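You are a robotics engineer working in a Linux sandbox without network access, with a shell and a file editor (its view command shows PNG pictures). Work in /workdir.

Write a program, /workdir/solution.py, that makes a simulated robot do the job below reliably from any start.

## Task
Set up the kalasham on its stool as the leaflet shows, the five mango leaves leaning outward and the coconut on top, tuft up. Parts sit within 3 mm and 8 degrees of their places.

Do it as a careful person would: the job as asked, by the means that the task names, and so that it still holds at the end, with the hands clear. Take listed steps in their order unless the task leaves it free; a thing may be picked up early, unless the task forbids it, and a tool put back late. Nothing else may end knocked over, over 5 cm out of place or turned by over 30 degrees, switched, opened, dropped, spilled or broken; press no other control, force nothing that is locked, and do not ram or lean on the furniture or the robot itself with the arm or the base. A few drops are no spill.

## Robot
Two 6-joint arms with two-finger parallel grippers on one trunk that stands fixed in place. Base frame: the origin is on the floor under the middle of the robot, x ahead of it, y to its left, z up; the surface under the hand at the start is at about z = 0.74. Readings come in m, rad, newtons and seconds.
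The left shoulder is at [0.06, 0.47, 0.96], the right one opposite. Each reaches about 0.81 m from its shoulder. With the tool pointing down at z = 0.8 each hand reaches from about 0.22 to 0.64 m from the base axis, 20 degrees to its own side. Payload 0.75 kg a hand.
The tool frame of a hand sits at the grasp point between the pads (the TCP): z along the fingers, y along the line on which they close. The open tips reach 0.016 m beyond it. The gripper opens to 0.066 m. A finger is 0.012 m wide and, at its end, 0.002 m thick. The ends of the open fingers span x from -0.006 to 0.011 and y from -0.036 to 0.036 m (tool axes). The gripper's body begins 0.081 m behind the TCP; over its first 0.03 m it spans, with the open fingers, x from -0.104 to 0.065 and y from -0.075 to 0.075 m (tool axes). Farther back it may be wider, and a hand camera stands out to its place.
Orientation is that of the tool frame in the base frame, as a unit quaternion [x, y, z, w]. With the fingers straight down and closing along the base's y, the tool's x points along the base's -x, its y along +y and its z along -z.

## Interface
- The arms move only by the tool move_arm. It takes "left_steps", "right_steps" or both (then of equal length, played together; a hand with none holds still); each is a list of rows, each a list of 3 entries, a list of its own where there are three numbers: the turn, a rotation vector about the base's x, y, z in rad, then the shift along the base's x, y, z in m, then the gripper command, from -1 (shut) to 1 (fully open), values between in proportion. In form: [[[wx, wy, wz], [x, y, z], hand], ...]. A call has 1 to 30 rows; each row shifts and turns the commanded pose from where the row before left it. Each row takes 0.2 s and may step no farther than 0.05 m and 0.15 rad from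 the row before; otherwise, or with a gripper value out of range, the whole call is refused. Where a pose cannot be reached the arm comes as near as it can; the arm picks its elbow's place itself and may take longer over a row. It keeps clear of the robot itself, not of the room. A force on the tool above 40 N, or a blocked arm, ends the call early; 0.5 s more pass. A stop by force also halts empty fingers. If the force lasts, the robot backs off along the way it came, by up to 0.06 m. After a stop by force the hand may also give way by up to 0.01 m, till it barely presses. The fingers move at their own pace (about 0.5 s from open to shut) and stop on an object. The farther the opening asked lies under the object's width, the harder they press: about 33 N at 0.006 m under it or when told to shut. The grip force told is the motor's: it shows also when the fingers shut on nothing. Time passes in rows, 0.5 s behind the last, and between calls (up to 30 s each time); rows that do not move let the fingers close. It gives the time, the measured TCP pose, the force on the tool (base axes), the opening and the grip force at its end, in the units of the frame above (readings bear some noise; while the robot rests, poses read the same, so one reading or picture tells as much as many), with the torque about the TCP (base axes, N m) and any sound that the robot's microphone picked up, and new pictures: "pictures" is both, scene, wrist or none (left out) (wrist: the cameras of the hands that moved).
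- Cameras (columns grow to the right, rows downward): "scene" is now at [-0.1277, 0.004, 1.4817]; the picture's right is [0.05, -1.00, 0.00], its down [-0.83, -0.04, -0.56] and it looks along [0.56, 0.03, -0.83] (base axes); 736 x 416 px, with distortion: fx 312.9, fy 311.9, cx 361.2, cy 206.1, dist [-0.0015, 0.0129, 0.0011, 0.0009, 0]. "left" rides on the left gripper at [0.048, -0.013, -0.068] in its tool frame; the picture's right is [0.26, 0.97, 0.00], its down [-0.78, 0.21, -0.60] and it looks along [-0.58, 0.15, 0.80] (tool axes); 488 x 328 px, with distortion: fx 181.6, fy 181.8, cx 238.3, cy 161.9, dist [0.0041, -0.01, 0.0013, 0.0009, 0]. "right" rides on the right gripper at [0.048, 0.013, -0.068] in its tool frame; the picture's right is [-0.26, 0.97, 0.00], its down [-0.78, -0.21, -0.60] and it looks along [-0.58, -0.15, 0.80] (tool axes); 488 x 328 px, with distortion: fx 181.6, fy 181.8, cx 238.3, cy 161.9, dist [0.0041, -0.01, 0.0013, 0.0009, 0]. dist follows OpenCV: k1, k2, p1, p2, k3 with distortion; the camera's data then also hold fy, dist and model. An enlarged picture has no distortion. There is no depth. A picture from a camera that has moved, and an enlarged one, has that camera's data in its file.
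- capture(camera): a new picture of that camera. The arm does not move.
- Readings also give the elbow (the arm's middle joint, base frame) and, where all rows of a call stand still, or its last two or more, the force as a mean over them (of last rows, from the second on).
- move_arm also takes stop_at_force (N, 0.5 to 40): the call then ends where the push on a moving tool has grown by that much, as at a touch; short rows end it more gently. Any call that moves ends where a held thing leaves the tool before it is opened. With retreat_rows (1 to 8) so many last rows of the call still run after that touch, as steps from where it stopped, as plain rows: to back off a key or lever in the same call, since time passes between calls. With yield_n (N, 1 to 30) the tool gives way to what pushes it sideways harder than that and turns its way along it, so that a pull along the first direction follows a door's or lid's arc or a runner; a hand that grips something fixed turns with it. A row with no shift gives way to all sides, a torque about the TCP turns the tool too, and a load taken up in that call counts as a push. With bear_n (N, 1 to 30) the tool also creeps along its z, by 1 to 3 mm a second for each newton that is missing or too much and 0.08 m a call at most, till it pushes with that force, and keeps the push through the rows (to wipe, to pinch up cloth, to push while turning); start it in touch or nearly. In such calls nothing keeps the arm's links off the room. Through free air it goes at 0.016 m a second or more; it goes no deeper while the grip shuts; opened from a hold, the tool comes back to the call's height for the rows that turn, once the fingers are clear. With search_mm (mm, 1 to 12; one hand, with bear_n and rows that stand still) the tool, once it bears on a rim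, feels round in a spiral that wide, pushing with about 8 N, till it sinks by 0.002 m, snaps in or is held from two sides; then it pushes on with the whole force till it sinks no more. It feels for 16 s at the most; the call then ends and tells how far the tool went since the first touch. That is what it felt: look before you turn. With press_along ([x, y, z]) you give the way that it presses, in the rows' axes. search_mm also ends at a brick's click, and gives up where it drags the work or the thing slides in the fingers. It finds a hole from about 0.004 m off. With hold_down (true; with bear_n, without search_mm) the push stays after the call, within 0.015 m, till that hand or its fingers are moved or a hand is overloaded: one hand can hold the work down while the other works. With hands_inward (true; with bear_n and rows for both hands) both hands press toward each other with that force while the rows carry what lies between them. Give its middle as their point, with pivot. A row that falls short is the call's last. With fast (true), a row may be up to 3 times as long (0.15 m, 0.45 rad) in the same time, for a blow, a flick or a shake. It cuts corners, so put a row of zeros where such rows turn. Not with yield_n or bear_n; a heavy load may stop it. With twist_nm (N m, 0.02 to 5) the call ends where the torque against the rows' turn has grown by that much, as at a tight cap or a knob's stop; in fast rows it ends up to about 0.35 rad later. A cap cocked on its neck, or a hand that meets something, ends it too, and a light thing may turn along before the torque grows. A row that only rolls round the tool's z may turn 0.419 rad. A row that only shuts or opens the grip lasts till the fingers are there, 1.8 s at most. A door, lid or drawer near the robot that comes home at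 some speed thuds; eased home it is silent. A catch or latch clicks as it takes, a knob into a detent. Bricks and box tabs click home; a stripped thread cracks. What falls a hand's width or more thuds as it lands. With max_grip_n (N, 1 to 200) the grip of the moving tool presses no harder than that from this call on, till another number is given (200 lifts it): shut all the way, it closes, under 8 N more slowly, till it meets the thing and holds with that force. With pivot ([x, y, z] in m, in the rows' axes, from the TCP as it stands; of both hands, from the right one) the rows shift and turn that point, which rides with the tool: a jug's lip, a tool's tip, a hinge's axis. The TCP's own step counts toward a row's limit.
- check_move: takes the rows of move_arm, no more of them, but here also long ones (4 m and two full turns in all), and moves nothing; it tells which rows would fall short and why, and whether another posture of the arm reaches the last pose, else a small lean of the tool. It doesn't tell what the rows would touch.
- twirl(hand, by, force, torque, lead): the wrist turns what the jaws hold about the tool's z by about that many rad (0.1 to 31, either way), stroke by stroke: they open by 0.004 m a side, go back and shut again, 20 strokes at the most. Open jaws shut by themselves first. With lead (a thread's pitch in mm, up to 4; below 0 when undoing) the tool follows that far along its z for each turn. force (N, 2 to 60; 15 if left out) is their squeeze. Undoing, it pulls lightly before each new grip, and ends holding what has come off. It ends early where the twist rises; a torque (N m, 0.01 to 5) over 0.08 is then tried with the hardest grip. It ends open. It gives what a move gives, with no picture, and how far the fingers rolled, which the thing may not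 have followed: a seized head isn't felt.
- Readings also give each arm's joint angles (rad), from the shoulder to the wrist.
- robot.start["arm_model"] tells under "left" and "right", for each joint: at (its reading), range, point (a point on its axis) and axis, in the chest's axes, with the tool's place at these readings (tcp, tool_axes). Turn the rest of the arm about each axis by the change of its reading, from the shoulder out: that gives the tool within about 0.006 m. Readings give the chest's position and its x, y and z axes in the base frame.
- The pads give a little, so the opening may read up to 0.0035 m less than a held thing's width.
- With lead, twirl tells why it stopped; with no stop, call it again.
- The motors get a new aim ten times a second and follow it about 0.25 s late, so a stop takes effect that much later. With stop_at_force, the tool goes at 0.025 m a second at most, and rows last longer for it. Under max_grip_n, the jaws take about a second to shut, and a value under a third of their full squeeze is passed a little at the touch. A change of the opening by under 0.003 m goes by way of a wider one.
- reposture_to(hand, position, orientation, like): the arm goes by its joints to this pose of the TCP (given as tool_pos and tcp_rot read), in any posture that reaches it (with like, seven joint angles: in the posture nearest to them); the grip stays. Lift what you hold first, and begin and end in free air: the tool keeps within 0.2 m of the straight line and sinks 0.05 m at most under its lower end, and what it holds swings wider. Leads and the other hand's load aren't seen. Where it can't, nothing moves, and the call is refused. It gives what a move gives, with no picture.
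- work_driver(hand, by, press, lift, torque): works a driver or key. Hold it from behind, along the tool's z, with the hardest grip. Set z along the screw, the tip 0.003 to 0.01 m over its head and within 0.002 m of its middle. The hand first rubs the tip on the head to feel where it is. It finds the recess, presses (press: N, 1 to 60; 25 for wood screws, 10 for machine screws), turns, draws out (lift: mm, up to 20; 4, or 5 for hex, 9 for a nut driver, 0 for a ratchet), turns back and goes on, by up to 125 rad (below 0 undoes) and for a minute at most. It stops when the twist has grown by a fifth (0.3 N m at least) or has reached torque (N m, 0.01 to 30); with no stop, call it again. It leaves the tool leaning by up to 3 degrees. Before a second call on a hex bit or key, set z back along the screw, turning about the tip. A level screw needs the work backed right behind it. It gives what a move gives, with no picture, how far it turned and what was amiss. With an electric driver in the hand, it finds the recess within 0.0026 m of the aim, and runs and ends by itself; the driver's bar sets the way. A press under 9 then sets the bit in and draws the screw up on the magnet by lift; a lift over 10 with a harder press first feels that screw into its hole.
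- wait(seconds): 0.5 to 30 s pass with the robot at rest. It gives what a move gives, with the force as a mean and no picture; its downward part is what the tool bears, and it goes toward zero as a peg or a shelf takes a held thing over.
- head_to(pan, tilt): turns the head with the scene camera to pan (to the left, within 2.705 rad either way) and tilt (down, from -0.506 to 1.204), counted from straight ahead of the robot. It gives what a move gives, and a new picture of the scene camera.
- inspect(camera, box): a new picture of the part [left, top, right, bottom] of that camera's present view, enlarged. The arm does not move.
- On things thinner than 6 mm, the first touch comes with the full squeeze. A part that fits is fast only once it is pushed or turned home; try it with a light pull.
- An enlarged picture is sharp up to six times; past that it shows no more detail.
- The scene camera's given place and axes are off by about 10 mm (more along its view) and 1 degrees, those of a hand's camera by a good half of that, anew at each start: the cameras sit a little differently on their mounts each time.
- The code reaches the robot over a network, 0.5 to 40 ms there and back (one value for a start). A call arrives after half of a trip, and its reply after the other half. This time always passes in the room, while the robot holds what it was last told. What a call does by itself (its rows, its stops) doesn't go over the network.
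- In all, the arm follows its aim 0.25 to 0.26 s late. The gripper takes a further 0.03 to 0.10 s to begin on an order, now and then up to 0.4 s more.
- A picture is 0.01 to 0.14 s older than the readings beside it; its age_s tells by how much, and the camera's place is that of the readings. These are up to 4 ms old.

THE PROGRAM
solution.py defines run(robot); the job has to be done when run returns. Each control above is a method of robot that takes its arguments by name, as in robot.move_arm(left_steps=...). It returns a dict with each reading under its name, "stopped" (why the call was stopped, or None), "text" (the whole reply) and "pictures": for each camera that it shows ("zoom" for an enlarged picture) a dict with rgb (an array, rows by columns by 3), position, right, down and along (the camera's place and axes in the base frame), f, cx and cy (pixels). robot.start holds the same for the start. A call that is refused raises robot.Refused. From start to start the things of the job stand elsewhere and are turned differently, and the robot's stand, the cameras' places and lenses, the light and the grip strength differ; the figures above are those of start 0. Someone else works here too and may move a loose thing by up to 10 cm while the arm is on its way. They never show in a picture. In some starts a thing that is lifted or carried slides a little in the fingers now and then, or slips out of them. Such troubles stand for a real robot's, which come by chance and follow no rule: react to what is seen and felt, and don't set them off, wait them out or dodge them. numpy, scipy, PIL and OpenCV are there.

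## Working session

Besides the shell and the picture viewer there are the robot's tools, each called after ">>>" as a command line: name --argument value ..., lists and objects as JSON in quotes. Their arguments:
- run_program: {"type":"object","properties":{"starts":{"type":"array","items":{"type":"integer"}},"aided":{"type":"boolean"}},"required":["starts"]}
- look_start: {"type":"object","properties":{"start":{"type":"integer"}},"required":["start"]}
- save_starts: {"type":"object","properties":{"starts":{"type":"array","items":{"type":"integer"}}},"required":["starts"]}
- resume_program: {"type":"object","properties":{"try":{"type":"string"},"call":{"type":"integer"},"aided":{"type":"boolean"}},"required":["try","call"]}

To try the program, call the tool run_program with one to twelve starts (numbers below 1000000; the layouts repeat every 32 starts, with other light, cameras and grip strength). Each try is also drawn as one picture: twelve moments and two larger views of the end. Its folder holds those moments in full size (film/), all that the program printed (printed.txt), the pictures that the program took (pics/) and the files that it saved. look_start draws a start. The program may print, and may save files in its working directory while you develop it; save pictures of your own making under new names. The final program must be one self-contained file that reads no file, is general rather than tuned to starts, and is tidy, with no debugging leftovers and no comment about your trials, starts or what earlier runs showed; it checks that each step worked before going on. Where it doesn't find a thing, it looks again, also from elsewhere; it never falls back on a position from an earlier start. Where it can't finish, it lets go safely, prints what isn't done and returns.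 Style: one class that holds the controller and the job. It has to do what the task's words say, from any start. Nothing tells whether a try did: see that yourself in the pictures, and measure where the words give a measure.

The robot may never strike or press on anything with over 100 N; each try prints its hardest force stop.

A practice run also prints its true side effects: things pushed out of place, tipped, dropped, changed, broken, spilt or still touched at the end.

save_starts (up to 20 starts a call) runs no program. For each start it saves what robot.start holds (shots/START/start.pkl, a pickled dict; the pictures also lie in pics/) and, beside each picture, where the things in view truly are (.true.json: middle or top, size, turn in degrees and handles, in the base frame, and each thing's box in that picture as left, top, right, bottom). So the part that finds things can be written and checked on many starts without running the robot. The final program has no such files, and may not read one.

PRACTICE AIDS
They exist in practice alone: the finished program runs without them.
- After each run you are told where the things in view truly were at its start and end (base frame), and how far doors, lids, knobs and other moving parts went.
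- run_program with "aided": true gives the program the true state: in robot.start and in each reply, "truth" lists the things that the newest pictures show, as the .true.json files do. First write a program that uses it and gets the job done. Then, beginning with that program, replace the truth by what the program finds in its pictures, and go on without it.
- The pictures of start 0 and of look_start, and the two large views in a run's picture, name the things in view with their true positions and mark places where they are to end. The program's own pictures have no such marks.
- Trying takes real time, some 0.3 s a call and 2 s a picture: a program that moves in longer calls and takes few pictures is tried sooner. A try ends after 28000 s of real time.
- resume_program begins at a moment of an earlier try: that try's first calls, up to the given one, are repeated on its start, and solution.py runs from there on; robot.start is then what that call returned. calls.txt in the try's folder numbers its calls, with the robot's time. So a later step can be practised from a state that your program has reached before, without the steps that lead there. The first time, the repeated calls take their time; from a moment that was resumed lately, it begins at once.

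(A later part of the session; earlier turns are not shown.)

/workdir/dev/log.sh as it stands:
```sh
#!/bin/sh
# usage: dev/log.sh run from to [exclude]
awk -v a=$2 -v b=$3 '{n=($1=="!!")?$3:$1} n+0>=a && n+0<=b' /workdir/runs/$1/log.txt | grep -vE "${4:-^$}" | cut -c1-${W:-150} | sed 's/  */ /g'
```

```bash
cd /workdir && cat src/g_grasps.py src/q_plan.py
```

```text
# ---------------------------------------------------------------- grasps and seats

LEAVES = tuple(f'leaf{number}' for number in range(1, 6))
PARTS = ('ring', 'pot', 'marigold', 'collar') + LEAVES + ('coconut',)
HEAVY = ('pot', 'collar', 'coconut')
FURNITURE = ('table', 'board', 'wall', 'trunk')
# For each part: what it sits on and how high; the heights over its seat at which it is lined up, has to be
# centred and is let go; how far over its seat it may stick and still slide in; how far it may lean as it goes in.
Seat = namedtuple('Seat', 'support height hover entry drop stuck lean')
SEATS = {kind: Seat(support, *np.array(sizes) * MM, lean * DEG) for kind, support, *sizes, lean in (
    ('ring', 'stool', 4.2, 11, 5, 0, 4.2, 2.0), ('pot', 'stool', 7.4, 13, 1, 0, 2.5, 1.0),
    ('marigold', 'pot', 72.8, 42, 35, 35, 0, 3.0), ('collar', 'pot', 83.4, 20, 2, 0, 2.5, 2.0),
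    ('leaf', 'collar', 18.0, 20, 11, 0, 7.5, 2.5), ('coconut', 'collar', 13.0, 14, 1, 0, 2.5, 1.5))}
SOCKETS = frame(spin(2, np.arange(5) * 72 * DEG)) @ frame(p=(44.5 * MM, 0, 0))
FINGERTIP = np.array([3, 0, 16]) * MM
BELLY = 45 * MM * UP
STANDOFF, LIFT = 60 * MM, 60 * MM
DETOUR = 4.0


def kind_of(name):
    return name.rstrip('0123456789')


def stage(name):
    """The step of the leaflet that a part belongs to."""
    return list(SEATS).index(kind_of(name))


def back(T, distance):
    """Tool frames drawn back along their fingers."""
    return T @ frame(p=-distance * UP)


def raised(T, height):
    return shifted(T, height * UP)


def paired(name, shift, turn):
    """The doubts about a part and about what it sits on."""
    support = SEATS[kind_of(name)].support
    return {name: doubt(shift, turn), support: doubt(1.5 * MM, 0.3 * DEG if support == 'stool' else DEG)}


def symmetries(kind):
    """The turns that leave a part looking the same."""
    count = dict(leaf=1, collar=5).get(kind, 24)
    turns = spin(2, np.arange(count) * 2 * np.pi / count)
    return frame(np.vstack([turns, turns @ spin(0, np.pi)]) if kind in ('ring', 'marigold') else turns)


def pinches(kind, shape):
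    """Ways to pinch a part (mm, degrees): point, closing line, approach, turns about the closing line,
    depths of the fingertips, width and cost."""
    leans = (0, 15, -15, 30, -30, 42, -42)
    if kind == 'ring':
        return [((32.5 - abs(lean) / 40, lean * (0.115 + abs(lean) / 420), 5), EX, -UP, (lean,), (7, 4), 5 + abs(lean) / 10,
                 (lean / 45) ** 2) for lean in leans]
    if kind == 'pot':
        flare = spin(1, 34 * DEG)
        return ([((0, 0, 84 - turn / 7), EY, EX, (turn,), (4,), 61, 1 + abs(turn) / 30) for turn in (-8, 0, 8, 15, 21)]
                + [((29.6, 0, 94.6), flare[:, 0], -flare[:, 2], leans[:5], (5, 3), 3, 0)])
    if kind == 'marigold':
        return [((43.8, 0, 0), spin(1, a * DEG)[:, 0], -spin(1, a * DEG)[:, 2], leans, (5, 3), 16, a / 100)
                for a in (0, 10, 20, 45, 60, 70)]
    if kind == 'collar':
        between = heading(36 * DEG)
        return [((44.5, 0, 28), EX, -UP, leans, (6, 3.5), 9, 0), ((44.5, 0, 28), EY, -UP, leans + (55,), (6, 3.5), 14.4, 4.5),
                ((21.4, 0, 6), EX, UP, leans[:5], (6, 3.5), 3, 1), (45 * between + 17.5 * UP, UP, -between, leans[:3], (6,), 3, 1)]
    if kind == 'coconut':
        return [((0, 0, 119), EY, -UP, range(0, 46, 15), (11, 7), 28, 0), ((0, 0, 117), EY, -UP, range(60, 151, 15), (12, 8), 28, 0)]
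    found = [((0, 0, 19), EX, EY, (0, 30, -30, 180, 150, 210), (6, 3.5), 3, 1.5),
             ((0, 0, 19), EY, EX, range(-15, 76, 15), (6, 3.5), 8, 1.5)]
    for i in (28, 56, 84, 112):
        point, along = shape['spine'][i] / MM, shape['along'][i]
        found.append((point, np.cross(along, EY), EY, range(-45, 226, 15), (6, 0, -5), 2, i / 200))
        if 40 < i < 90:
            found.append((point, EY, np.cross(EY, along), range(-45, 46, 15), (6, 3), 2 * shape['half'][i] / MM, 1.0))
    return found


def make_grasps(kind, shape):
    """Arrays of grasps: "at" (the tool in the part's frame), "opening", "width" and "cost"."""
    rows = []
    for point, closing, approach, turns, depths, width, cost in pinches(kind, shape):
        for turn, depth, roll in zip(*combinations(turns, depths, (1, -1))):
            R = axes(rot(closing * turn * DEG) @ approach, roll * closing)
            opening = min((width + dict(collar=12, pot=12).get(kind, 16)) * MM, WIDEST)
            rows.append((frame(R, np.array(point) * MM + depth * MM * R[:, 2] - R @ FINGERTIP), opening, width * MM,
                         cost + (depths[0] - depth) / 14))
    grasps = dict(zip(('at', 'opening', 'width', 'cost'), map(np.array, zip(*rows))))
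    free = [gripper_room(back(grasps['at'], far), grasps['opening'], [(shape, np.eye(4))]) for far in (0, 20 * MM)]
    return subset(grasps, np.min(free, 0) > 2 * MM * (kind == 'leaf'))


def subset(grasps, which):
    return {key: column[which] for key, column in grasps.items()}


def rise(kind, T):
    """How far a part is lifted off its place; a coconut that lies is stood up by its tuft."""
    return LIFT + (60 * MM * (1 - T[2, 2]) if kind == 'coconut' else 0)


def swivelled(at, turns, point=FINGERTIP):
    """Tool frames turned about a point that rides with them."""
    R = Rotation.from_rotvec(turns).as_matrix() @ at[:, :3, :3]
    return frame(R, carry(at, point) - R @ point)


def all_round(kind, grasps, T):
    """The grasps of a turned part at a frame with all their like ones; "holds" is the tool's frame once the part is
    lifted, and "number" is the same for those that hold it alike.

    A coconut that lies is taken across its tuft, and swings round between the fingers till it hangs."""
    turns, lies = symmetries(kind), kind == 'coconut' and T[2, 2] < 0.8
    turn, number = combinations(range(len(turns)), range(len(grasps['at'])))
    at = turns[turn] @ grasps['at'][number]
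    grasps = dict(subset(grasps, number), at=at, holds=at, number=number)
    if not lies:
        return grasps
    up, line = T[2, :3], at[:, :3, 1]
    hang = np.arctan2(np.cross(up, UP) @ line.T, up[2])
    holds = swivelled(at, line * (hang - np.clip(hang, -18 * DEG, 18 * DEG))[:, None], FINGERTIP - 9 * MM * UP)
    return subset(dict(grasps, holds=holds, number=np.arange(len(at)), cost=grasps['cost'] + 2 * np.abs(line @ up)),
                  np.abs(at[:, 2, 2]) < 0.55)


def askew(shape, grasps, T):
    """The grasps of a leaf at a frame, also turned about its rib; "base" is the grasp that each comes from.

    Pinched on its faces a leaf rolls into the fingers; by its rims it stays as it is. In a slot it jams unless it
    is pulled close to its stem."""
    slotted = T[2, 2] > 0.97
    skew, base = combinations((0,) if slotted else (0, 13, -13, 26, -26, 39, -39, 52, -52), range(len(grasps['at'])))
    grasps = subset(grasps, base)
    tips, rolls = carry(grasps['at'], FINGERTIP), np.abs(grasps['at'][:, 1, 1]) < 0.5
    rib = np.where(tips[:, 2:] < shape['spine'][0, 2], UP, shape['along'][cKDTree(shape['spine']).query(tips)[1]])
    at = swivelled(grasps['at'], rib * (skew * DEG)[:, None])
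    return subset(dict(grasps, at=at, holds=np.where(rolls[:, None, None], grasps['at'], at), base=base,
                       number=np.where(rolls, base, np.arange(len(at))),
                       opening=grasps['opening'] + rolls * np.abs(skew) * 0.35 * MM,
                       cost=grasps['cost'] + (skew / np.where(rolls, 30, 20)) ** 2 + slotted * np.abs(tips[:, 0]) / (3 * MM)),
                  rolls | (np.abs(skew) < 30))


def crowding(grasps, at, width):
    """What it costs to take each grasp of a part that another gripper holds: infinite if they would touch."""
    gripper = [(make_fingers(width + 12 * MM), at), (make_housing(), at)]
    free = np.min([gripper_room(back(grasps['at'], far), grasps['opening'], gripper) for far in (0, 20 * MM)], 0)
    return np.where(free > 4 * MM, np.exp(1 - np.abs(free) / (4 * MM)), np.inf)

    # ------------------------------------------------------------ planning

    def seats(self, name):
        """The frames that a part may have in its place; a support that isn't in its own counts as being there."""
        kind, support = kind_of(name), SEATS[kind_of(name)].support
        base = self.at[support] if support in ['stool'] + self.done else self.seats(support)[0]
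        base = base @ frame(p=SEATS[kind].height * UP)
        if kind == 'leaf':
            taken = [self.at[other][:3, 3] for other in self.done if other in LEAVES and other != name]
            return np.array([T for T in base @ SOCKETS if all(length(T[:3, 3] - p) > 25 * MM for p in taken)])
        # One socket is to face the robot, as nearly as can be with a leaf pointing to a side of the stool.
        ahead = spin(2, np.pi + wrap(bearing(self.at['stool'][:3, 0]), 18 * DEG))
        return frame(ahead @ symmetries(kind)[:, :3, :3], base[:3, 3])

    def next_seats(self, name):
        """The seats to choose from now: the far sockets come first, as other leaves would bar the way to them."""
        seats = self.seats(name)
        far = (seats[:, 0, 3] > self.at['stool'][0, 3] + 20 * MM) & (name in LEAVES)
        return seats[far] if far.any() else seats

    def seat_for(self, name):
        """The seat that is nearest to a part as it is now."""
        seats, T = self.seats(name), self.where(name)
        if name == 'collar':
            seats = seats[0] @ frame(spin(2, np.arange(20) * 18 * DEG))
        seat = seats[length((seats - T).reshape(-1, 16)).argmin()]
        if kind_of(name) in ('leaf', 'collar'):
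            return seat
        return frame(swing(T[:3, 2], seat[:3, 2]) @ T[:3, :3], seat[:3, 3])

    def ease(self, hand, ways, things, opening, graze=0):
        """What it costs the tool to pass each row of frames: infinite where joints or room don't allow it.

        With graze, so much of the room may be missing, at a high cost."""
        q = postures(self.arm[hand], np.stack(ways, 1))
        spare = np.minimum(slack(q).min(1), 0.9 - np.ptp(q, axis=1).max(1))
        free, opening = np.where(spare > 0.04, 1.0, -1.0), np.broadcast_to(opening, len(q))
        for key in range(len(ways)):
            live = np.flatnonzero(free > -graze)
            free[live] = np.minimum(free[live], self.clearance(hand, q[live, key], things, opening[live]))
        tight = np.exp(-np.abs(free) / (2.5 * MM)) + (free < 0) * (6 - free / (0.3 * MM))
        return np.where(free > -graze, np.exp(-np.abs(spare) / 0.15) + tight, np.inf)

    def placing(self, hand, name, holds, widths, goals=None):
        """The cost of setting a part down, for each way to hold it and each goal (its seats if none are given)."""
        seat = SEATS[kind_of(name)]
        hover, drop = (seat.hover, seat.drop) if goals is None else (10 * MM, 0)
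        goals = self.next_seats(name) if goals is None else goals
        tools = raised(goals @ holds[:, None], drop).reshape(-1, 4, 4)
        ways = [tools, raised(tools, hover - drop), raised(tools, hover - drop + 30 * MM), back(tools, 20 * MM),
                back(tools, 45 * MM)]
        opening = np.repeat(np.minimum(widths + 10 * MM, WIDEST), len(goals))
        return self.ease(hand, ways, self.solids(name), opening).reshape(len(holds), len(goals))

    def carrying(self, hand, name, start, tools):
        """The cost of carrying a part from postures to tool frames."""
        end = postures(self.arm[hand], tools)
        return 0.3 * travel(start, end) + (3 * self.sway(hand, start, end, (start + end) / 2) if name in HEAVY else 0)

    def relaying(self, hand, name):
        """For each grasp of a leaf in a hand, the cost of having it seated by way of the other hand."""
        grasps = self.grasps['leaf']
        if hand not in self.relays:
            direct = grasps['cost'] + self.placing(OTHER[hand], name, grasps['at'], grasps['width']).min(1)
            good = np.flatnonzero(direct < np.inf)
            good = good[np.argsort(direct[good])][::len(good) // 40 + 1]
            self.crowds.update({i: crowding(grasps, grasps['at'][i], grasps['width'][i]) for i in good if i not in self.crowds})
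            self.relays[hand] = np.min([np.full(len(direct), DETOUR + 2)] + [direct[i] + self.crowds[i] for i in good], 0)
        return DETOUR + self.relays[hand]

    def best_grasp(self, name, T, hands=HANDS, loyalty=0.3):
        """The cost, hand and grasp to take a part at a frame; best is one that can seat it without a change of grip."""
        kind, shape = kind_of(name), self.shape(name)
        grasps = askew(shape, self.grasps[kind], T) if kind == 'leaf' else all_round(kind, self.grasps[kind], T)
        things = self.solids(name) + [(shape, T)]
        tools, best = T @ grasps['at'], (np.inf, None, None)
        for failed in self.tried:
            grasps['cost'] = grasps['cost'] + 1.5 * np.exp(-length(tools[:, :3, 3] - failed[:3, 3]) / (15 * MM)
                                                           - angle(tools[:, :3, 2], failed[:3, 2]) / (30 * DEG))
        for hand in hands:
            ways = [back(tools, far) for far in (0, 10 * MM, 25 * MM, STANDOFF)]
            cost = self.ease(hand, ways, things, grasps['opening'], 2.5 * MM)
            lifted = postures(self.arm[hand], raised(tools, rise(kind, T)))
            live = np.flatnonzero((cost < np.inf) & (slack(lifted) > 0.04))
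            if not len(live):
                continue
            usable = subset(grasps, live)
            _, first, like = np.unique(usable['number'], return_index=True, return_inverse=True)
            onward = self.placing(hand, name, usable['holds'][first], usable['width'][first])[like]
            onward += self.carrying(hand, name, lifted[live, None], self.next_seats(name) @ usable['holds'][:, None])
            onward = np.minimum(onward.min(1), self.relaying(hand, name)[usable['base']] if kind == 'leaf' else DETOUR)
            way = travel(postures(self.arm[hand], back(tools[live], STANDOFF)), self.wanted[hand])
            cost = cost[live] + usable['cost'] + onward + loyalty * way
            if cost.min() < best[0]:
                best = (cost.min(), hand, subset(usable, cost.argmin()))
        return best

    def meeting(self, giver):
        """A posture in which a hand can pass on the leaf that it holds, and the other hand's grasp; or None."""
        (name, G), taker = self.held[giver], OTHER[giver]
        grasps, giving = self.grasps['leaf'], inverse(G)
        cost = grasps['cost'] + crowding(grasps, giving, self.width(giver))
        cost += np.minimum(self.placing(taker, name, grasps['at'], grasps['width']).min(1), self.relaying(taker, name))
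        grasps, cost = subset(grasps, np.argsort(cost)[:24]), np.sort(cost)[:24]
        spots = self.random.uniform((0.33, -0.3, 0.86), (0.55, 0.3, 1.0), (5000, 3))
        spots = spots[length((spots - self.at['stool'][:3, 3])[:, :2]) > 0.17]
        R = Rotation.from_quat(self.random.standard_normal((len(spots), 4))).as_matrix()
        frames = frame(R, spots - R @ self.shape(name)['middle'])
        frames = frames[slack(postures(self.arm[giver], frames @ giving)) > 0.15]
        mine, theirs = postures(self.arm[giver], frames @ giving), postures(self.arm[taker], frames[:, None] @ grasps['at'])
        total = (cost + np.exp(-slack(theirs) / 0.15) + (np.exp(-slack(mine) / 0.15) + 2 * frames[:, 2, 3]
                                                         + 0.3 * travel(mine, self.wanted[giver]))[:, None])
        for i, j in zip(*np.unravel_index(np.argsort(total, None)[:60], total.shape)):
            grasp, tool = subset(grasps, j), frames[i:i + 1] @ giving
            taking = frames[i:i + 1] @ grasp['at']
            if (total[i, j] + self.ease(taker, [taking, back(taking, STANDOFF)], self.solids() + self.limbs(giver, mine[i])[2:], WIDEST)
                    + self.ease(giver, [tool, back(tool, STANDOFF)], self.solids(), WIDEST))[0] < np.inf:
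                return mine[i], dict(grasp, holds=grasp['at'])
        return None

    def spare_place(self, hand):
        """A frame on the felt at which a hand can set its load down and it can be taken up better; or None."""
        name, G = self.held[hand]
        shape, board = self.shape(name), self.at['board']
        R = spin(2, np.arange(12) * 30 * DEG) @ spin(1, RESTS[kind_of(name)][0][0] * DEG)
        if name == 'coconut':
            goals = frame(R, self.at['stand'][:3, 3] - 6 * MM * UP)
            cost, = self.placing(hand, name, inverse(G)[None], np.array([self.width(hand)]), goals)
            if cost.min() < np.inf:
                return goals[cost.argmin()]
        if name in ('ring', 'marigold'):
            R = np.vstack([R, R @ spin(0, np.pi)])
        askew = np.repeat([0, 2], [len(R), 12])
        R = np.vstack([R, R[:12] @ R[0].T @ self.where(name)[:3, :3]])
        x, y = combinations(np.linspace(-0.12, 0.12, 7), np.linspace(-0.34, 0.34, 18))
        spots = carry(board, np.column_stack([x, y, 0 * x]))
        disc = np.vstack([circle(shape['reach'] * share, 5 * MM, 16)[0] for share in (0.2, 0.5, 0.8)])
        spots = spots[room(spots[:, None] + disc, self.solids(*FURNITURE), 0.05).min(1) > 12 * MM]
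        heights = -((shape['skin'] - shape['middle']) @ R[:, 2].T).min(0)
        goals = frame(R, spots[:, None] + heights[:, None] * UP - R @ shape['middle']).reshape(-1, 4, 4)
        cost = self.placing(hand, name, inverse(G)[None], np.array([self.width(hand)]), goals).reshape(len(spots), -1) + askew
        usable = np.flatnonzero(cost.min(1) < np.inf)
        near = length(spots[usable] - self.at['stool'][:3, 3]) + self.random.uniform(0, 0.12, len(usable))
        options = [(cost[i].min(), goals[i * len(R) + cost[i].argmin()]) for i in usable[np.argsort(near)[:10]]]
        return min(options, key=lambda option: option[0] + self.best_grasp(name, option[1], loyalty=0)[0],
                   default=(0, None))[1]
```

```bash
cd /workdir && cat src/r_skills.py src/s_nudge.py
```

```text
    # ------------------------------------------------------------ taking, passing and setting down

    def approach(self, hand, name, grasp):
        """Brings the open fingers before a part, where that hand's camera sees it well, and measures it again."""
        T, middle = self.where(name), self.middle(name)
        before_it = back(T @ grasp['at'], STANDOFF)
        tools = [turned(back(before_it, far), turn, middle)
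                 for far, turn in zip(self.random.uniform(0, 0.03, 60), self.random.normal(0, 20 * DEG, (60, 3)))]
        q, straight = postures(self.arm[hand], np.array(tools)), self.reach(hand, before_it)
        things = self.obstacles(hand)
        q = q[(slack(q) > 0.05) & (travel(q, straight) < 0.17) & (self.clearance(hand, q, things, WIDEST) > 6 * MM)]
        self.opening[hand] = WIDEST if len(q) else grasp['opening']
        others = [thing for thing in things if length((thing[1] - T).ravel()) > 1e-9]
        focus = carry(T @ grasp['at'], FINGERTIP)
        post = self.best_view(hand, q[:16], [(self.shape(name), T)], focus, others, straight)[0] if len(q) else straight
        self.go(hand, post, still=3)
        own, head = self.views((hand, 'scene'), self.extent(name), name)
        worth, = self.measure({name: doubt(3 * MM, 4 * DEG)}, [dict(own, doubt=doubt(0, 0)), dict(head, doubt=VIEW_DOUBT[1])])
        if worth < SURE:
            raise Setback(f'the {kind_of(name)} is not where it was')

    def pinch(self, hand, tool, grasp):
        """Goes in to a tool frame and shuts the fingers."""
        self.opening[hand] = grasp['opening']
        self.go(hand, self.reach(hand, back(tool, 45 * MM)), still=2)
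        self.settle(hand, back(tool, 22 * MM), tool, limit=1.1 * MM)
        self.glide(hand, back(tool, 11 * MM), tool, still=2)
        self.grip(hand, 0)
        if abs(self.width(hand) - grasp['width']) > 6 * MM or self.width(hand) < (grasp['width'] - 2 * MM) / 2:
            width = self.width(hand)
            self.let_go(hand, grasp['opening'])
            raise Setback(f'the fingers shut to {width / MM:.0f} mm instead of {grasp["width"] / MM:.0f}')

    def let_go(self, hand, opening):
        """Opens the fingers and draws them back."""
        if self.held[hand] is not None:
            name = self.held[hand][0]
            if self.held[OTHER[hand]] is None or self.held[OTHER[hand]][0] != name:
                self.at[name] = self.where(name)
        self.held[hand] = None
        self.grip(hand, opening)
        tool = linkage(self.arm[hand], self.wanted[hand])[0]
        way = np.array([back(tool, far * MM) for far in (10, 20, 32, 45)])
        self.glide(hand, *way[slack(postures(self.arm[hand], way)) > -0.05], pace=0.25)

    def come_to(self, name):
        """Brings a hand before a loose part. Gives the hand, its grasp and the part's frame as that hand sees it."""
        _, hand, grasp = self.best_grasp(name, self.at[name])
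        for _ in range(3):
            if hand is None:
                raise Setback(f'there is no way to grasp the {kind_of(name)}')
            self.rest(OTHER[hand])
            self.approach(hand, name, grasp)
            seen = self.at[name]
            sunk = lowered(self.shape(name), seen, -UP, self.ground())[2, 3] - seen[2, 3]
            sunk = sunk if -3 * MM < sunk < 6 * MM else 0
            self.at[name] = raised(seen, sunk)
            looker, (_, hand, grasp) = hand, self.best_grasp(name, self.at[name], loyalty=3)
            if hand == looker and travel(postures(self.arm[hand], back(seen @ grasp['at'], STANDOFF)), self.wanted[hand]) < 0.25:
                return hand, grasp, seen
        raise Setback(f'no grasp of the {kind_of(name)} stays possible')

    def take(self, name):
        """Picks a loose part up. A grasp that fails is remembered."""
        hand, grasp, seen = self.come_to(name)
        self.tried.append(seen @ grasp['at'])
        self.pinch(hand, seen @ grasp['at'], grasp)
        if name in self.done:
            self.done.remove(name)
        self.held[hand] = (name, inverse(grasp['holds']))
        self.lift(hand, grasp['opening'], self.at.pop(name))
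        self.tried.pop()

    def draw_out(self, hand):
        """Draws a leaf up out of its slot, in a grip too light to wedge it there."""
        tool = self.tool(hand)
        self.play(hand, [], still=4, max_grip_n=5)
        for step in range(9):
            risen = (self.tool(hand) - tool)[2, 3]
            if risen > 17 * MM:
                return self.play(hand, [], still=5, max_grip_n=200)
            q = self.reach(hand, raised(tool, risen + 4 * MM))
            self.play(hand, [q + (0.2 + 0.05 * step) * SAG * levers(self.arm[hand], q, FINGERTIP)], still=2)
        self.glide(hand, self.tool(hand))
        self.play(hand, [], still=1, max_grip_n=200)
        raise Setback('the leaf is stuck in its slot')

    def lift(self, hand, opening, T):
        """Lifts what the fingers have shut on from a frame. If it is stuck or not held well, it is let go again."""
        name, tool = self.held[hand][0], self.tool(hand)
        low, high = raised(tool, 25 * MM), raised(tool, rise(kind_of(name), T))
        try:
            if name in LEAVES and T[2, 2] > 0.97:
                self.draw_out(hand)
            self.glide(hand, low, high, pace=0.25, still=3)
            self.learn(hand, 0.7)
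            if not self.check_load(hand):
                self.go(hand, self.reach(hand, high))
                self.glide(hand, low, raised(tool, 3 * MM), pace=0.25)
                raise Setback(f'the {kind_of(name)} is not in the hand as it should be')
        except Setback:
            self.let_go(hand, opening)
            self.at[name] = T
            raise

    def show(self, hand):
        """Raises and turns a hand so that the head sees more of its load."""
        (name, G), tool = self.held[hand], self.tool(hand)
        tools = [raised(turned(tool, turn, tool[:3, 3]), 50 * MM) for turn in self.random.normal(0, 35 * DEG, (80, 3))]
        q = postures(self.arm[hand], np.array(tools))
        q = q[(slack(q) > 0.08) & (travel(q, self.wanted[hand]) < 0.35)]
        q = q[self.clearance(hand, q, self.obstacles(hand), carried=self.held[hand]) > 12 * MM][:12]

        def doubt_left(posture):
            limbs = self.limbs(hand, posture)
            T = limbs[0][1] @ G
            return blur(self.insight('scene', self.head, [(self.shape(name), T)], carry(T, self.shape(name)['middle']), limbs))

        if len(q):
            self.go(hand, min(q, key=doubt_left), still=3)

    def check_load(self, hand):
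        """Measures how a part lies in the fingers. Gives whether it was seen there."""
        for attempt in range(3):
            if self.width(hand) < EMPTY:
                break
            if attempt:
                self.show(hand)
            if self.measure_load(hand, (30 + 30 * attempt) * MM):
                return True
        return False

    def measure_load(self, hand, margin):
        name, G = self.held[hand]
        tool, shape = self.tool(hand), self.shape(name)
        views = self.views((hand, 'scene'), self.extent(name, margin), name)
        views = [dict(views[0], doubt=doubt(0.3 * MM, 0)), dict(views[1], doubt=VIEW_DOUBT[1])]
        best = dict(worth=0)
        for swung in (0, 18, -18, 36, -36, 60, -60, 90, -90):
            T = turned(tool @ G, tool[:3, 1] * swung * DEG, carry(tool, FINGERTIP))
            spread = swinging(tool, carry(T, shape['middle']), (5 if name == 'coconut' else 2) * MM, 7 * DEG)
            (result,), moved = fit([(shape, T, spread)], views)
            best = max(best, rated(kind_of(name), shape, result, moved), key=lambda item: item['worth'])
            if best['worth'] > (0.65 if name == 'coconut' else 0.55):
                break
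        if best['worth'] > SURE:
            self.note(name, best['T'])
        return best['worth'] > SURE

    def centre_marigold(self):
        """Grips the marigold where it lies askew on the pot, holds it level just over its seat and lets it go."""
        hand, grasp, seen = self.come_to('marigold')
        self.pinch(hand, seen @ grasp['at'], grasp)
        tool = raised(self.seat_for('marigold'), 4 * MM) @ grasp['at']
        self.glide(hand, raised(self.tool(hand), 3 * MM), raised(tool, 2 * MM), tool, still=2)
        for _ in range(2):
            if length(self.miss(hand, tool, FINGERTIP)) > MM:
                self.learn(hand, 0.8)
                self.glide(hand, tool, still=2)
        self.let_go(hand, grasp['opening'])
        self.at['marigold'] = self.seat_for('marigold')
        self.count_done('marigold')
        self.review()

    def pass_over(self, giver):
        """Passes a leaf to the other hand. Gives whether a way to do so was found."""
        name, taker = self.held[giver][0], OTHER[giver]
        plan = self.meeting(giver)
        if plan is None:
            return False
        q, grasp = plan
        self.rest(taker)
        self.go(giver, q, still=3)
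        self.approach(taker, name, grasp)
        self.pinch(taker, self.where(name) @ grasp['at'], grasp)
        self.held[taker] = (name, inverse(grasp['holds']))
        self.let_go(giver, self.width(giver) + 12 * MM)
        self.rest(giver)
        if not self.check_load(taker):
            raise Setback('the leaf was not passed on as it should be')
        return True

    def put_down(self, hand):
        """Sets a hand's load down on the felt."""
        name, G = self.held[hand]
        goal = self.spare_place(hand)
        if goal is None:
            raise Setback(f'there is no place to put the {kind_of(name)} down')
        tool = goal @ inverse(G)
        self.go(hand, self.reach(hand, raised(tool, 40 * MM)), still=3)
        self.settle(hand, raised(tool, 12 * MM), tool, limit=2 * MM)
        self.glide(hand, raised(tool, -MM), still=2)
        self.let_go(hand, self.width(hand) + 10 * MM)

    def measure_on(self, name, posts, shift, turn):
        """Measures a part together with what it is to sit on. Gives whether both were made out."""
        support = SEATS[kind_of(name)].support
        views = self.looks(posts, np.vstack([self.extent(name, 8 * MM), self.extent(support, 5 * MM)]))
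        return min(self.measure(paired(name, shift, turn), self.veiled(views, name, support))) > SURE

    def misfit(self, name):
        """How far a part is beside its seat, how far above it, and by what angle it is off."""
        T, seat = self.where(name), self.seat_for(name)
        return length((T - seat)[:2, 3]), (T - seat)[2, 3], gap(T, seat)[1]

    def line_up(self, hand, seat, lead, posts, extra=0):
        """Brings a held part over its seat, shifted by a lead, and measures it there. Gives its height over the
        seat, the change of posture per metre of height, and by how many times the allowed it would miss going down.

        The shoulder alone does the lowering, as the other joints would stick and slip on the way."""
        name, G = self.held[hand]
        way, foot = SEATS[kind_of(name)], UP * self.shape(name)['skin'][:, 2].min()
        point, tool = carry(G, foot), shifted(seat, lead + way.entry * UP) @ inverse(G)
        q = self.reach(hand, tool)
        lift = np.eye(6)[1] / levers(self.arm[hand], q, point)[1]
        hover = raised(linkage(self.arm[hand], q + (way.hover - way.entry) * lift)[0], extra)
        self.settle(hand, hover, raised(hover, -10 * MM), point, 0.7 * MM + extra / 8)
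        if not self.measure_on(name, posts, 1.5 * MM + extra / 14, (2 + extra / (7 * MM)) * DEG):
            raise Setback(f'the {kind_of(name)} and the {way.support} cannot be made out together')
        seat = shifted(self.seat_for(name), lead)
        height = (carry(self.where(name), foot) - carry(seat, foot))[2]
        entering = linkage(self.arm[hand], self.posture(hand) - (height - way.entry) * lift)[0] @ self.held[hand][1]
        aside = length((carry(entering, foot) - carry(seat, foot))[:2])
        return height, lift, max(aside / (0.8 * MM), gap(entering, seat)[1] / way.lean)

    def bring(self, hand, seat):
        """Carries a part to well over its seat. Gives whether it still lies in the fingers as it did."""
        name, G = self.held[hand]
        self.go(hand, self.reach(hand, raised(seat, SEATS[kind_of(name)].hover + 30 * MM) @ inverse(G)), still=3)
        if name in HEAVY and not self.check_load(hand):
            raise Setback(f'the {kind_of(name)} is not in the hand as it should be')
        return angle(G[:3, 2], self.held[hand][1][:3, 2]) < 6 * DEG

    def posts_for(self, hand, seat):
        """Posts from which a held part is seen well together with its seat, out of the way of the arm that holds it."""
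        name, G = self.held[hand]
        shape, way = self.shape(name), SEATS[kind_of(name)]
        high, tool, low = (raised(seat, height) @ inverse(G) for height in (way.hover + 30 * MM, way.hover, way.drop))
        arm = [limb for T in (high, low) for limb in self.limbs(hand, self.reach(hand, T))]
        arm += self.limbs(hand, self.reach(hand, back(low, 45 * MM)))[1:]
        parts, things = [(shape, tool @ G), (self.shape(way.support), self.at[way.support])], self.solids(way.support)
        focus = carry(raised(seat, way.hover - 4 * MM), UP * shape['skin'][:, 2].min())
        own = self.insight(hand, tool @ self.arm[hand]['mount'], parts, focus, things + [(arm[0][0], tool)])
        posts = self.lookouts(OTHER[hand], parts, focus, things + arm, own)
        return posts + [(hand, None)] * int(blur(own) < 5 or len(posts) < 2)

    def place(self, hand, seat, posts):
        """Lines a held part up over its seat, by what the cameras see, lowers it and lets it go.

        The pot and the collar have some play, which is used to keep them over the middle of the stool."""
        name = self.held[hand][0]
        way, stacked = SEATS[kind_of(name)], name in ('pot', 'collar')
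        lead = limited(-self.astray.get(way.support, 0 * UP), 0.8 * MM) * stacked
        self.line_up(hand, seat, lead, posts, 14 * MM)
        for attempt in range(10):
            height, lift, miss = self.line_up(hand, self.seat_for(name), lead, posts)
            if miss > 1 + 0.15 * attempt:
                continue
            hover = self.wanted[hand]
            self.move(hand, [hover - (height - (way.drop or -1.5 * MM)) * lift], 0.1, still=2)
            if way.drop:
                break
            seen = self.measure_on(name, posts, 2 * MM, 3 * DEG)
            aside, above, _ = self.misfit(name)
            if name in LEAVES and aside < 3 * MM and above < way.stuck:
                self.move(hand, [self.wanted[hand] - np.clip(2 * above - 2 * MM, 0, 8 * MM) * lift], 0.1, still=1)
                break
            if name not in LEAVES and seen and aside < 1.8 * MM and above < way.stuck:
                if not stacked or length(self.offset(name)) < (1.2 + 0.2 * attempt) * MM:
                    break
                lead = limited(lead - 0.6 * self.offset(name), 1.3 * MM)
            self.move(hand, [hover + 0.2 * height * lift], 0.15, still=1)
        else:
            raise Setback(f'the {kind_of(name)} does not go into its place')
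        self.let_go(hand, self.width(hand) + 10 * MM)

    def offset(self, name):
        """How far a part is beside the middle of the stool, summed up through its supports."""
        own = self.middle(name) - carry(self.seat_for(name), self.shape(name)['middle'])
        return own * [1, 1, 0] + self.astray.get(SEATS[kind_of(name)].support, 0)

    def sits_well(self, name):
        """Whether a part is where it belongs. A leaf that is down in its socket can't be far off; of the others,
        most is asked while nothing has been put on them."""
        aside, above, turn = self.misfit(name)
        if name in LEAVES:
            return aside < 4 * MM and above < 2.6 * MM and turn < 9 * DEG
        if name != self.done[-1] or self.placings[name] > 3:
            return aside < 4 * MM and abs(above) < 3 * MM and turn < 8 * DEG
        self.astray[name] = self.offset(name)
        centred = name == 'coconut' or length(self.astray[name]) < 2.3 * MM
        return centred and max(aside, abs(above)) < 2.3 * MM and turn < dict(collar=6, marigold=5).get(name, 3) * DEG

    def seated(self, name, posts):
        """Measures a part that has been let go on its support. Gives whether it sits well."""
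        self.at[name] = self.seat_for(name)
        return self.measure_on(name, posts, 3 * MM, 5 * DEG) and self.sits_well(name)

    def count_done(self, name):
        self.done.append(name)
        self.placings[name] += 1
    # ------------------------------------------------------------ moving what can't be grasped as it lies

    def best_swivel(self):
        """The turn about its belly, clear of other things, after which the lying coconut is grasped best."""
        T, things = self.at['coconut'], self.solids('coconut', 'table', 'board')
        options = [(self.best_grasp('coconut', T, loyalty=0)[0] - 1, 0)]
        for way in (1, -1):
            for turn in way * np.arange(15, 271, 15) * DEG:
                goal = turned(T, turn * UP, carry(T, BELLY))
                if room(carry(goal, self.shapes['coconut']['sparse']), things).min() < -3 * MM:
                    break
                options.append((self.best_grasp('coconut', goal, loyalty=0)[0] + abs(turn) / 2, turn))
        cost, turn = min(options)
        return turn if cost < np.inf else 0

    def swivel_coconut(self, turn):
        """Turns the lying coconut as far as one stroke goes, with both fingertips pressed on top of its belly."""
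        belly = carry(self.at['coconut'], BELLY)
        hand = HANDS[int(belly[1] < 0)]
        ways = bearing(belly - self.arm[hand]['shoulder']) + np.sign(turn) * np.arange(-60, 61, 5) * DEG
        strokes = []
        for lean in np.arange(20, 61, 2.5) * DEG:
            R = axes(heading(ways) * np.sin(lean) - UP * np.cos(lean), heading(ways + np.pi / 2))
            tools = frame(R, belly + 25 * MM * UP - R @ FINGER[2])
            q = postures(self.arm[hand], raised(tools, -10 * MM))
            runs, count = label((slack(q) > -0.01) & (self.clearance(hand, q, self.solids('coconut'), WIDEST) > 0))
            strokes += [tools[runs == run + 1] for run in range(count)]
        tools = max(strokes, key=len, default=[])
        if len(tools) < 3:
            raise Setback('the coconut is out of reach')
        spare = max(len(tools) - 2 - int(abs(turn) / (5 * DEG)), 0)
        tools = tools[spare // 2:len(tools) - spare // 2]
        self.rest(OTHER[hand])
        self.opening[hand] = WIDEST
        self.go(hand, self.reach(hand, raised(tools[0], 30 * MM)), still=2)
        self.settle(hand, raised(tools[0], 12 * MM), tools[0], limit=1.5 * MM)
        self.glide(hand, raised(tools[0], -15 * MM), still=1)
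        self.glide(hand, *raised(tools, -15 * MM), pace=0.4)
        self.glide(hand, raised(tools[-1], 30 * MM), pace=0.25)
```

```bash
cd /workdir && dev/log.sh 028_start139 277 334 | cut -c1-170
```

```text
 281 576s see leaf right ['leaf1 0.44 err[-5 11 9] tilt 61/41', 'leaf2 0.52 err[-2 5 11] tilt 50/41', 'leaf3 0.82 err[ 2 -2 -1] tilt 52/52', 'lea
 281 576s approach right leaf1 w2 tip [42. 6. 74.] cost 0.7
 284 597s fit leaf1 0.35 0.43/69 0.40/57 moved 5.3mm 12.0° err[-5 11 9] tilt 61/41
 284 597s SETBACK Setback: the leaf is not where it was.
 284 597s review
 286 603s fit stool 0.66 0.66/169 moved 0.2mm 0.0° err[0 0 0] tilt 1/0
 286 603s posts 1
 290 614s fit ring 0.85 0.92/23 0.84/25 moved 0.6mm 0.6° err[0 0 0] tilt 1/0
 290 614s fit stool 0.71 0.67/169 0.84/66 moved 0.1mm 0.0° err[0 0 0] tilt 1/0
 290 614s misfit ring [ 0.1 -0.6 -0.1] 0.6°
 290 614s fit pot 0.65 0.77/63 0.77/77 moved 1.5mm 0.0° err[0 0 1] tilt 0/0
 290 614s fit stool 0.71 0.66/169 0.85/66 moved 0.1mm 0.0° err[0 0 0] tilt 1/0
 290 614s misfit pot [ 0.2 -1.5 -0.5] 0.0°
 290 614s fit marigold 0.72 0.70/58 0.81/76 moved 0.9mm 1.5° err[0 0 0] tilt 2/1
 290 614s fit pot 0.58 0.77/62 0.77/78 moved 0.2mm 0.0° err[0 0 1] tilt 0/0
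 290 614s misfit marigold [-0.9 0.2 0.5] 1.5°
 290 614s fit collar 0.71 0.74/360 0.79/319 moved 1.0mm 0.1° err[0 0 1] tilt 1/0
 290 614s fit pot 0.61 0.76/62 0.87/63 moved 0.2mm 0.0° err[0 0 1] tilt 0/0
 290 614s misfit collar [ 0.7 -0.5 -0.7] 0.7°
 290 614s reviewed ['ring', 'pot', 'marigold', 'collar']
 293 624s see leaf right ['leaf1 0.50 err[-2 4 11] tilt 48/41', 'leaf2 0.82 err[ 2 -2 0] tilt 52/52', 'leaf3 0.78 err[ 3 -2 -2] tilt 56/55']
 293 624s approach right leaf2 w34 tip [21. 0. 49.] cost 1.6
 296 649s fit leaf2 0.83 0.94/95 0.86/97 moved 0.5mm 0.7° err[ 2 -2 0] tilt 52/52
 299 656s settle x2 [-0.6 -0.4 0.2]
 301 660s grip right miss [-0.7 -0.7 -0.7] -> [-3.9 0.4 0.4] w 2.3 F 10.5 lean 2
 302 662s grip right miss [-3.9 0.4 0.4] -> [-2.8 -1.5 -1.8] w 49.6 F 0.0 lean 2
 303 664s SETBACK Setback: the fingers shut to 2 mm instead of 34.
 303 664s review
 305 666s fit stool 0.67 0.67/169 moved 0.1mm 0.0° err[0 0 0] tilt 1/0
 305 666s posts 1
 309 680s fit ring 0.84 0.92/23 0.83/22 moved 0.6mm 0.5° err[-1 0 0] tilt 0/0
 309 680s fit stool 0.70 0.66/169 0.76/129 moved 0.2mm 0.0° err[0 0 0] tilt 1/0
 309 680s misfit ring [-0.2 -0.5 -0. ] 0.5°
 309 680s fit pot 0.68 0.74/63 0.88/61 moved 1.4mm 0.0° err[0 0 1] tilt 0/0
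 309 680s fit stool 0.70 0.66/169 0.75/129 moved 0.1mm 0.0° err[0 0 0] tilt 1/0
 309 680s misfit pot [-0.1 -1.3 -0.5] 0.0°
 309 680s fit marigold 0.74 0.71/56 0.82/74 moved 0.9mm 1.3° err[0 0 0] tilt 1/1
 309 680s fit pot 0.61 0.78/62 0.87/61 moved 0.3mm 0.0° err[0 0 1] tilt 0/0
 309 680s misfit marigold [-1.1 -0.1 0.5] 1.3°
 309 680s fit collar 0.70 0.76/361 0.77/324 moved 0.6mm 0.1° err[0 0 1] tilt 1/0
 309 680s fit pot 0.61 0.77/62 0.89/60 moved 0.2mm 0.0° err[0 0 1] tilt 0/0
 309 680s misfit collar [ 0.4 -0.4 -0.3] 0.7°
 309 680s reviewed ['ring', 'pot', 'marigold', 'collar']
 312 692s see leaf right ['leaf3 0.78 err[3 0 0] tilt 60/62', 'leaf4 0.80 err[ 2 -2 -1] tilt 55/55']
 312 692s approach right leaf3 w34 tip [21. 0. 49.] cost 1.6
 315 710s fit leaf3 0.75 0.85/97 0.84/75 moved 0.2mm 1.5° err[3 0 0] tilt 61/62
 317 714s settle x1 [ 0.7 0.1 -1. ]
 319 718s grip right miss [ 1.3 -0.3 0.9] -> [2.2 0.7 1.1] w 2.3 F 29.0 lean 11
 320 720s grip right miss [2.2 0.7 1.1] -> [-1. 0.6 -1.5] w 50.1 F 0.1 lean 11
 321 722s SETBACK Setback: the fingers shut to 2 mm instead of 34.
 321 722s review
 323 725s fit stool 0.67 0.67/169 moved 0.2mm 0.0° err[0 0 0] tilt 1/0
 323 725s posts 1
 327 732s fit pot 0.67 0.76/62 0.85/60 moved 1.5mm 0.0° err[0 0 0] tilt 0/0
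 327 732s fit stool 0.72 0.67/169 0.80/122 moved 0.1mm 0.0° err[0 0 0] tilt 1/0
 327 732s misfit pot [ 0.3 -1.3 -0.8] 0.0°
 327 732s fit marigold 0.73 0.72/56 0.81/70 moved 1.1mm 0.8° err[0 0 0] tilt 1/1
 327 732s fit pot 0.60 0.77/61 0.85/61 moved 0.2mm 0.0° err[0 0 0] tilt 0/0
 327 732s misfit marigold [-1.2 -0. 0.4] 0.8°
 327 732s fit collar 0.71 0.76/361 0.76/321 moved 0.4mm 0.1° err[0 0 1] tilt 1/0
 327 732s fit pot 0.58 0.76/61 0.82/61 moved 0.2mm 0.0° err[0 0 1] tilt 0/0
 327 732s misfit collar [ 0.1 -0.4 -0.3] 0.6°
 327 732s reviewed ['ring', 'pot', 'marigold', 'collar']
 330 741s see leaf right ['leaf1 0.89 err[ 1 -2 0] tilt 58/58', 'leaf2 0.48 err[-5 3 12] tilt 42/41']
 330 741s approach right leaf2 w34 tip [23. 0. 47.] cost 1.4
 333 762s fit leaf2 0.42 0.46/87 0.57/62 moved 1.7mm 11.0° err[-5 3 12] tilt 42/41
 333 762s SETBACK Setback: the leaf is not where it was.
 334 767s END Not in place: leaf1, leaf2, leaf3, leaf4, leaf5, coconut.
 334 767s cpu 213.044770405
```

```bash
cd /workdir && ls runs/028_start139/fits | tail -40; ls runs/028_start139/pics | tail -30; cat dev/rec.py | head -120
```

```text
0199_marigold.jpg
0203_marigold.jpg
0208_marigold.jpg
0214_marigold.jpg
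0219_seecollar.jpg
0222_collar.jpg
0231_stool.jpg
0235_marigold.jpg
0235_pot.jpg
0238_seecollar.jpg
0241_collar.jpg
0248_load.jpg
0252_load.jpg
0258_collar.jpg
0263_collar.jpg
0267_collar.jpg
0271_collar.jpg
0276_collar.jpg
0281_seeleaf.jpg
0284_leaf1.jpg
0286_stool.jpg
0290_collar.jpg
0290_marigold.jpg
0290_pot.jpg
0290_ring.jpg
0293_seeleaf.jpg
0296_leaf2.jpg
0305_stool.jpg
0309_collar.jpg
0309_marigold.jpg
0309_pot.jpg
0309_ring.jpg
0312_seeleaf.jpg
0315_leaf3.jpg
0323_stool.jpg
0327_collar.jpg
0327_marigold.jpg
0327_pot.jpg
0330_seeleaf.jpg
0333_leaf2.jpg
337_zoom.json
337_zoom.png
346_zoom.json
346_zoom.png
347_zoom.json
347_zoom.png
349_zoom.json
349_zoom.png
351_zoom.json
351_zoom.png
354_zoom.json
354_zoom.png
356_zoom.json
356_zoom.png
357_zoom.json
357_zoom.png
366_zoom.json
366_zoom.png
367_zoom.json
367_zoom.png
369_zoom.json
369_zoom.png
371_zoom.json
371_zoom.png
373_zoom.json
373_zoom.png
375_zoom.json
375_zoom.png
376_zoom.json
376_zoom.png


# ======== development harness
import pickle, time, sys, os, traceback, copy
np.set_printoptions(precision=3, suppress=True, linewidth=170)
TRUE=dict(ring='pot ring',pot='kalasham pot',marigold='marigold',collar='collar',coconut='coconut',leaf='mango',stool='stool')
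STATE=('arm','head','mount','nominal','at','held','opening','wanted','drag','aim','white','done','reply','lens','random')
class Recorder:
    def __init__(s,robot):
        s.robot=robot; s.start=robot.start; s.Refused=robot.Refused; s.n=0; s.file=open('log.pkl','wb'); s.truth={}; s.keep(robot.start); s.put('start',{},robot.start)
    def keep(s,r):
        if r.get('truth'): s.truth=r['truth']
    def put(s,name,kw,r):
        r=dict(r); r['pictures']={c:{k:v for k,v in p.items() if k!='rgb'} for c,p in r.get('pictures',{}).items()}
        pickle.dump((name,kw,r),s.file); s.file.flush()
    def __getattr__(s,name):
        def call(**kw):
            r=getattr(s.robot,name)(**kw); s.n+=1; s.put(name,kw,r); s.keep(r)
            odd=[l for l in r.get('text','').split('\n') if 'reach' in l or 'sound' in l or 'hear' in l or 'microphone' in l]
            if r.get('stopped') or odd:
                with open('log.txt','a') as f: print('!! call',s.n,r.get('stopped'),odd,file=f)
            return r
        return call
def true(robot,name): return [t for t in robot.start['truth'] if name in t['name']]
def slim(view): return {k:v for k,v in view.items() if k not in('tones','blind','hsv')}
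def drawn(view,items,size=330):
    im=np.ascontiguousarray(view['rgb'][...,::-1]); al=[outline(view,sh,T,[it for j,it in enumerate(items) if j!=k]) for k,(sh,T) in enumerate(items)]
    a=np.vstack([project(view,carry(T,sh['sparse'])) for sh,T in items]); a=np.clip(a,0,im.shape[1::-1]); c=(a.min(0)+a.max(0))/2; h=max((a.max(0)-a.min(0)).max()/2*1.25,20); k=size/2/h
    im=cv2.warpAffine(im,np.column_stack([k*np.eye(2),size/2-k*c]),(size,size),flags=cv2.INTER_CUBIC)
    for P,uv,n,kind in al:
        for p in uv: cv2.circle(im,tuple(int(x*16) for x in (p-c)*k+size/2),12,(255,255,0),-1,cv2.LINE_AA,4)
    return im
_mf,_ml=make_fingers,make_limb
def make_fingers(o): return dict(_mf(o),tag=('make_fingers',o))
def make_limb(a,b): return dict(_ml(a,b),tag=('make_limb',a,b))
RATED=[]; _rated=rated
def rated(kind,shape,result,views):
    r=_rated(kind,shape,result,views); RATED.append((r,views)); return r
class Dev(Kalasham):
    def say(s,*a):
        with open('log.txt','a') as f: print('%4d %4.0fs'%(s.robot.n,s.reply['clock']),*a,file=f)
    def look(s,*a,**k):
        v=super().look(*a,**k); v['call']=s.robot.n; return v
    def packed(s,v):
        names={id(x):n for n,x in s.shapes.items()}
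        d={k:v[k] for k in('T','f','c','camera','q','white','doubt','call') if k in v}
        d['blind']=[(names.get(id(x)) or x.get('tag',('make_housing',)),T) for x,T in v['blind']]
        if v['rgb'].shape[1]>800: d['rgb']=v['rgb']
        return d
    def state(s):
        d={k:getattr(s,k) for k in vars(s) if k not in('robot','shapes','grasps','crowds')}; d['reply']={k:v for k,v in s.reply.items() if k!='pictures'}
        d['lens']={c:dict(p,rgb=np.zeros(p['rgb'].shape[:2]+(0,),np.uint8)) for c,p in s.lens.items()}; return d
    def snap(s,tag,*args):
        os.makedirs('snap',exist_ok=True); pickle.dump((s.state(),args,s.robot.truth),open('snap/%04d_%s.pkl'%(s.robot.n,tag),'wb'))
    def versus(s,name):
        t=[x for x in s.robot.truth if TRUE.get(kind_of(name),'?') in x['name']]
        if not t or not(name in s.at or s.holder(name)): return ''
        c=s.middle(name)+getattr(s,'gauge',0); x=min(t,key=lambda x:length(c-x['centre'])); T=s.where(name)
        return 'err%s tilt %.0f/%d'%(((c-x['centre'])*1000).round().astype(int),angle(T[:3,2],UP)/DEG,x['tilt'])
    def picture(s,tag,names,views):
        items=[(s.shape(n),s.where(n)) for n in names if n in s.at or s.holder(n)]
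        if items: os.makedirs('fits',exist_ok=True); cv2.imwrite('fits/%04d_%s.jpg'%(s.robot.n,tag),np.hstack([drawn(v,items) for v in views]),[1,88])
    def best_rated(s,step=1):
        r=RATED[:]; RATED.clear(); i=max(range(0,len(r),step),key=lambda i:r[i][0]['worth']); return r[i:i+step],len(r)//step
    def measure(s,spreads,views,*a):
        RATED.clear(); old={n:s.where(n) for n in spreads}; s.snap('measure',spreads,[s.packed(v) for v in views]); w=super().measure(spreads,views,*a); R,tries=s.best_rated(len(spreads))
        for n,(r,v) in zip(spreads,R): s.say('  fit',n,'%.2f'%r['worth'],' '.join('%.2f/%d'%x for x in r['per_view']),'moved %.1fmm %.1f°'%(length(carry(old[n],s.shape(n)['middle'])-carry(r['T'],s.shape(n)['middle']))*1000,angle(old[n][:3,2],r['T'][:3,2])/DEG),s.versus(n))
        s.picture(list(spreads)[0],spreads,R[0][1]); return w
    def measure_load(s,hand,*a):
        RATED.clear(); name,G=s.held[hand]; s.snap('load',hand); ok=super().measure_load(hand,*a); ((r,v),),tries=s.best_rated(); D=inverse(s.tool(hand))@r['T']
        s.say('  load',name,'%.2f'%r['worth'],' '.join('%.2f/%d'%x for x in r['per_view']),'tries',tries,'shift',((carry(D@inverse(G),FINGERTIP)-FINGERTIP)*1000).round(1),'turn',(rotvec((D@inverse(G))[:3,:3])/DEG).round(),'w %.1f'%(s.width(hand)*1000),s.versus(name))
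        s.picture('load',[name],v); return ok
    def see(s,views,kind,near=None,least=0.4):
        RATED.clear(); s.snap('see',[s.packed(v) for v in views],kind,near); f=super().see(views,kind,near,least)
        w=lambda n:max([r['worth'] for r,_ in RATED if length(carry(r['T'],s.shape(n)['middle'])-s.middle(n))<1e-5],default=0)
        s.say('  see',kind,views[0]['camera'],[n+' %.2f '%w(n)+s.versus(n) for n in f]); s.picture('see'+kind,f,views); return f
    def misfit(s,name):
        m=super().misfit(name); T,S=s.where(name),s.seat_for(name); s.say('  misfit',name,((T-S)[:3,3]*1000).round(1),'%.1f°'%(m[2]/DEG)); return m
    def settle(s,hand,goal,onward,point=FINGERTIP,*a,**k):
        n=s.robot.n; super().settle(hand,goal,onward,point,*a,**k); s.say('  settle x%d'%(s.robot.n-n),(s.miss(hand,goal,point)*1000).round(1))
    def grip(s,hand,opening):
        goal=linkage(s.arm[hand],s.wanted[hand])[0]; a=s.miss(hand,goal,FINGERTIP); super().grip(hand,opening)
        s.say('  grip',hand,'miss',(a*1000).round(1),'->',(s.miss(hand,goal,FINGERTIP)*1000).round(1),'w %.1f'%(s.width(hand)*1000),'F',s.reply[hand+'_finger_force'],'lean %.0f'%(angle(goal[:3,2],-UP)/DEG))
    def approach(s,hand,name,g): s.say('approach',hand,name,'w%.0f'%(g['width']*1000),'tip',(carry(g['at'],FINGERTIP)*1000).round(),'cost %.1f'%g['cost']); super().approach(hand,name,g)
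    def place(s,hand,*a): s.say('place',hand,s.held[hand][0]); return super().place(hand,*a)
    def route(s,hand,goal,sway):
        r=super().route(hand,goal,sway)
        if r is None: s.say('  no route',hand,'%.0f'%(sway/DEG))
        return r
    def lookouts(s,*a,**k):
        p=super().lookouts(*a,**k); s.say('  posts',len(p)-1); return p
    def centre_marigold(s): s.say('CENTRE marigold'); return super().centre_marigold()
    def put_down(s,hand): s.say('put down',hand); return super().put_down(hand)
    def pass_over(s,hand): s.say('pass',hand); return super().pass_over(hand)
    def seated(s,name,*a):
        ok=super().seated(name,*a); s.say('SEATED' if ok else 'NOT SEATED',name,(s.astray[name][:2]*1000).round(1) if name in s.astray else ''); return ok
    def calibrate(s):
        ok=super().calibrate(); t=[x for x in s.robot.start.get('truth',[]) if 'stool' in x['name']]
        if t: s.gauge=np.r_[(t[0]['centre']-s.at['stool'][:3,3])[:2],0]
        s.say('calibrated',ok,getattr(s,'gauge',None)); return ok
    def report(s,t):
        s.say('SETBACK' if 'Setback' in t else 'END',t)
        if sys.exc_info()[0] not in(None,Setback): s.say('!! CRASH',traceback.format_exc())
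    def play(s,hand,way,still=0,**o):
        super().play(hand,way,still,**o)
        if sys._getframe(1).f_code.co_name=='draw_out': s.say('  draw',(s.tool(hand)[:3,3]*1000).round(1),s.reply[hand+'_contact_force'],s.reply[hand+'_finger_force'],'w %.1f'%(s.width(hand)*1000))
    def review(s): s.snap('review'); s.say('review'); super().review(); s.say('reviewed',s.done)
    def advance(s,name): s.snap('advance',name); return super().advance(name)
```

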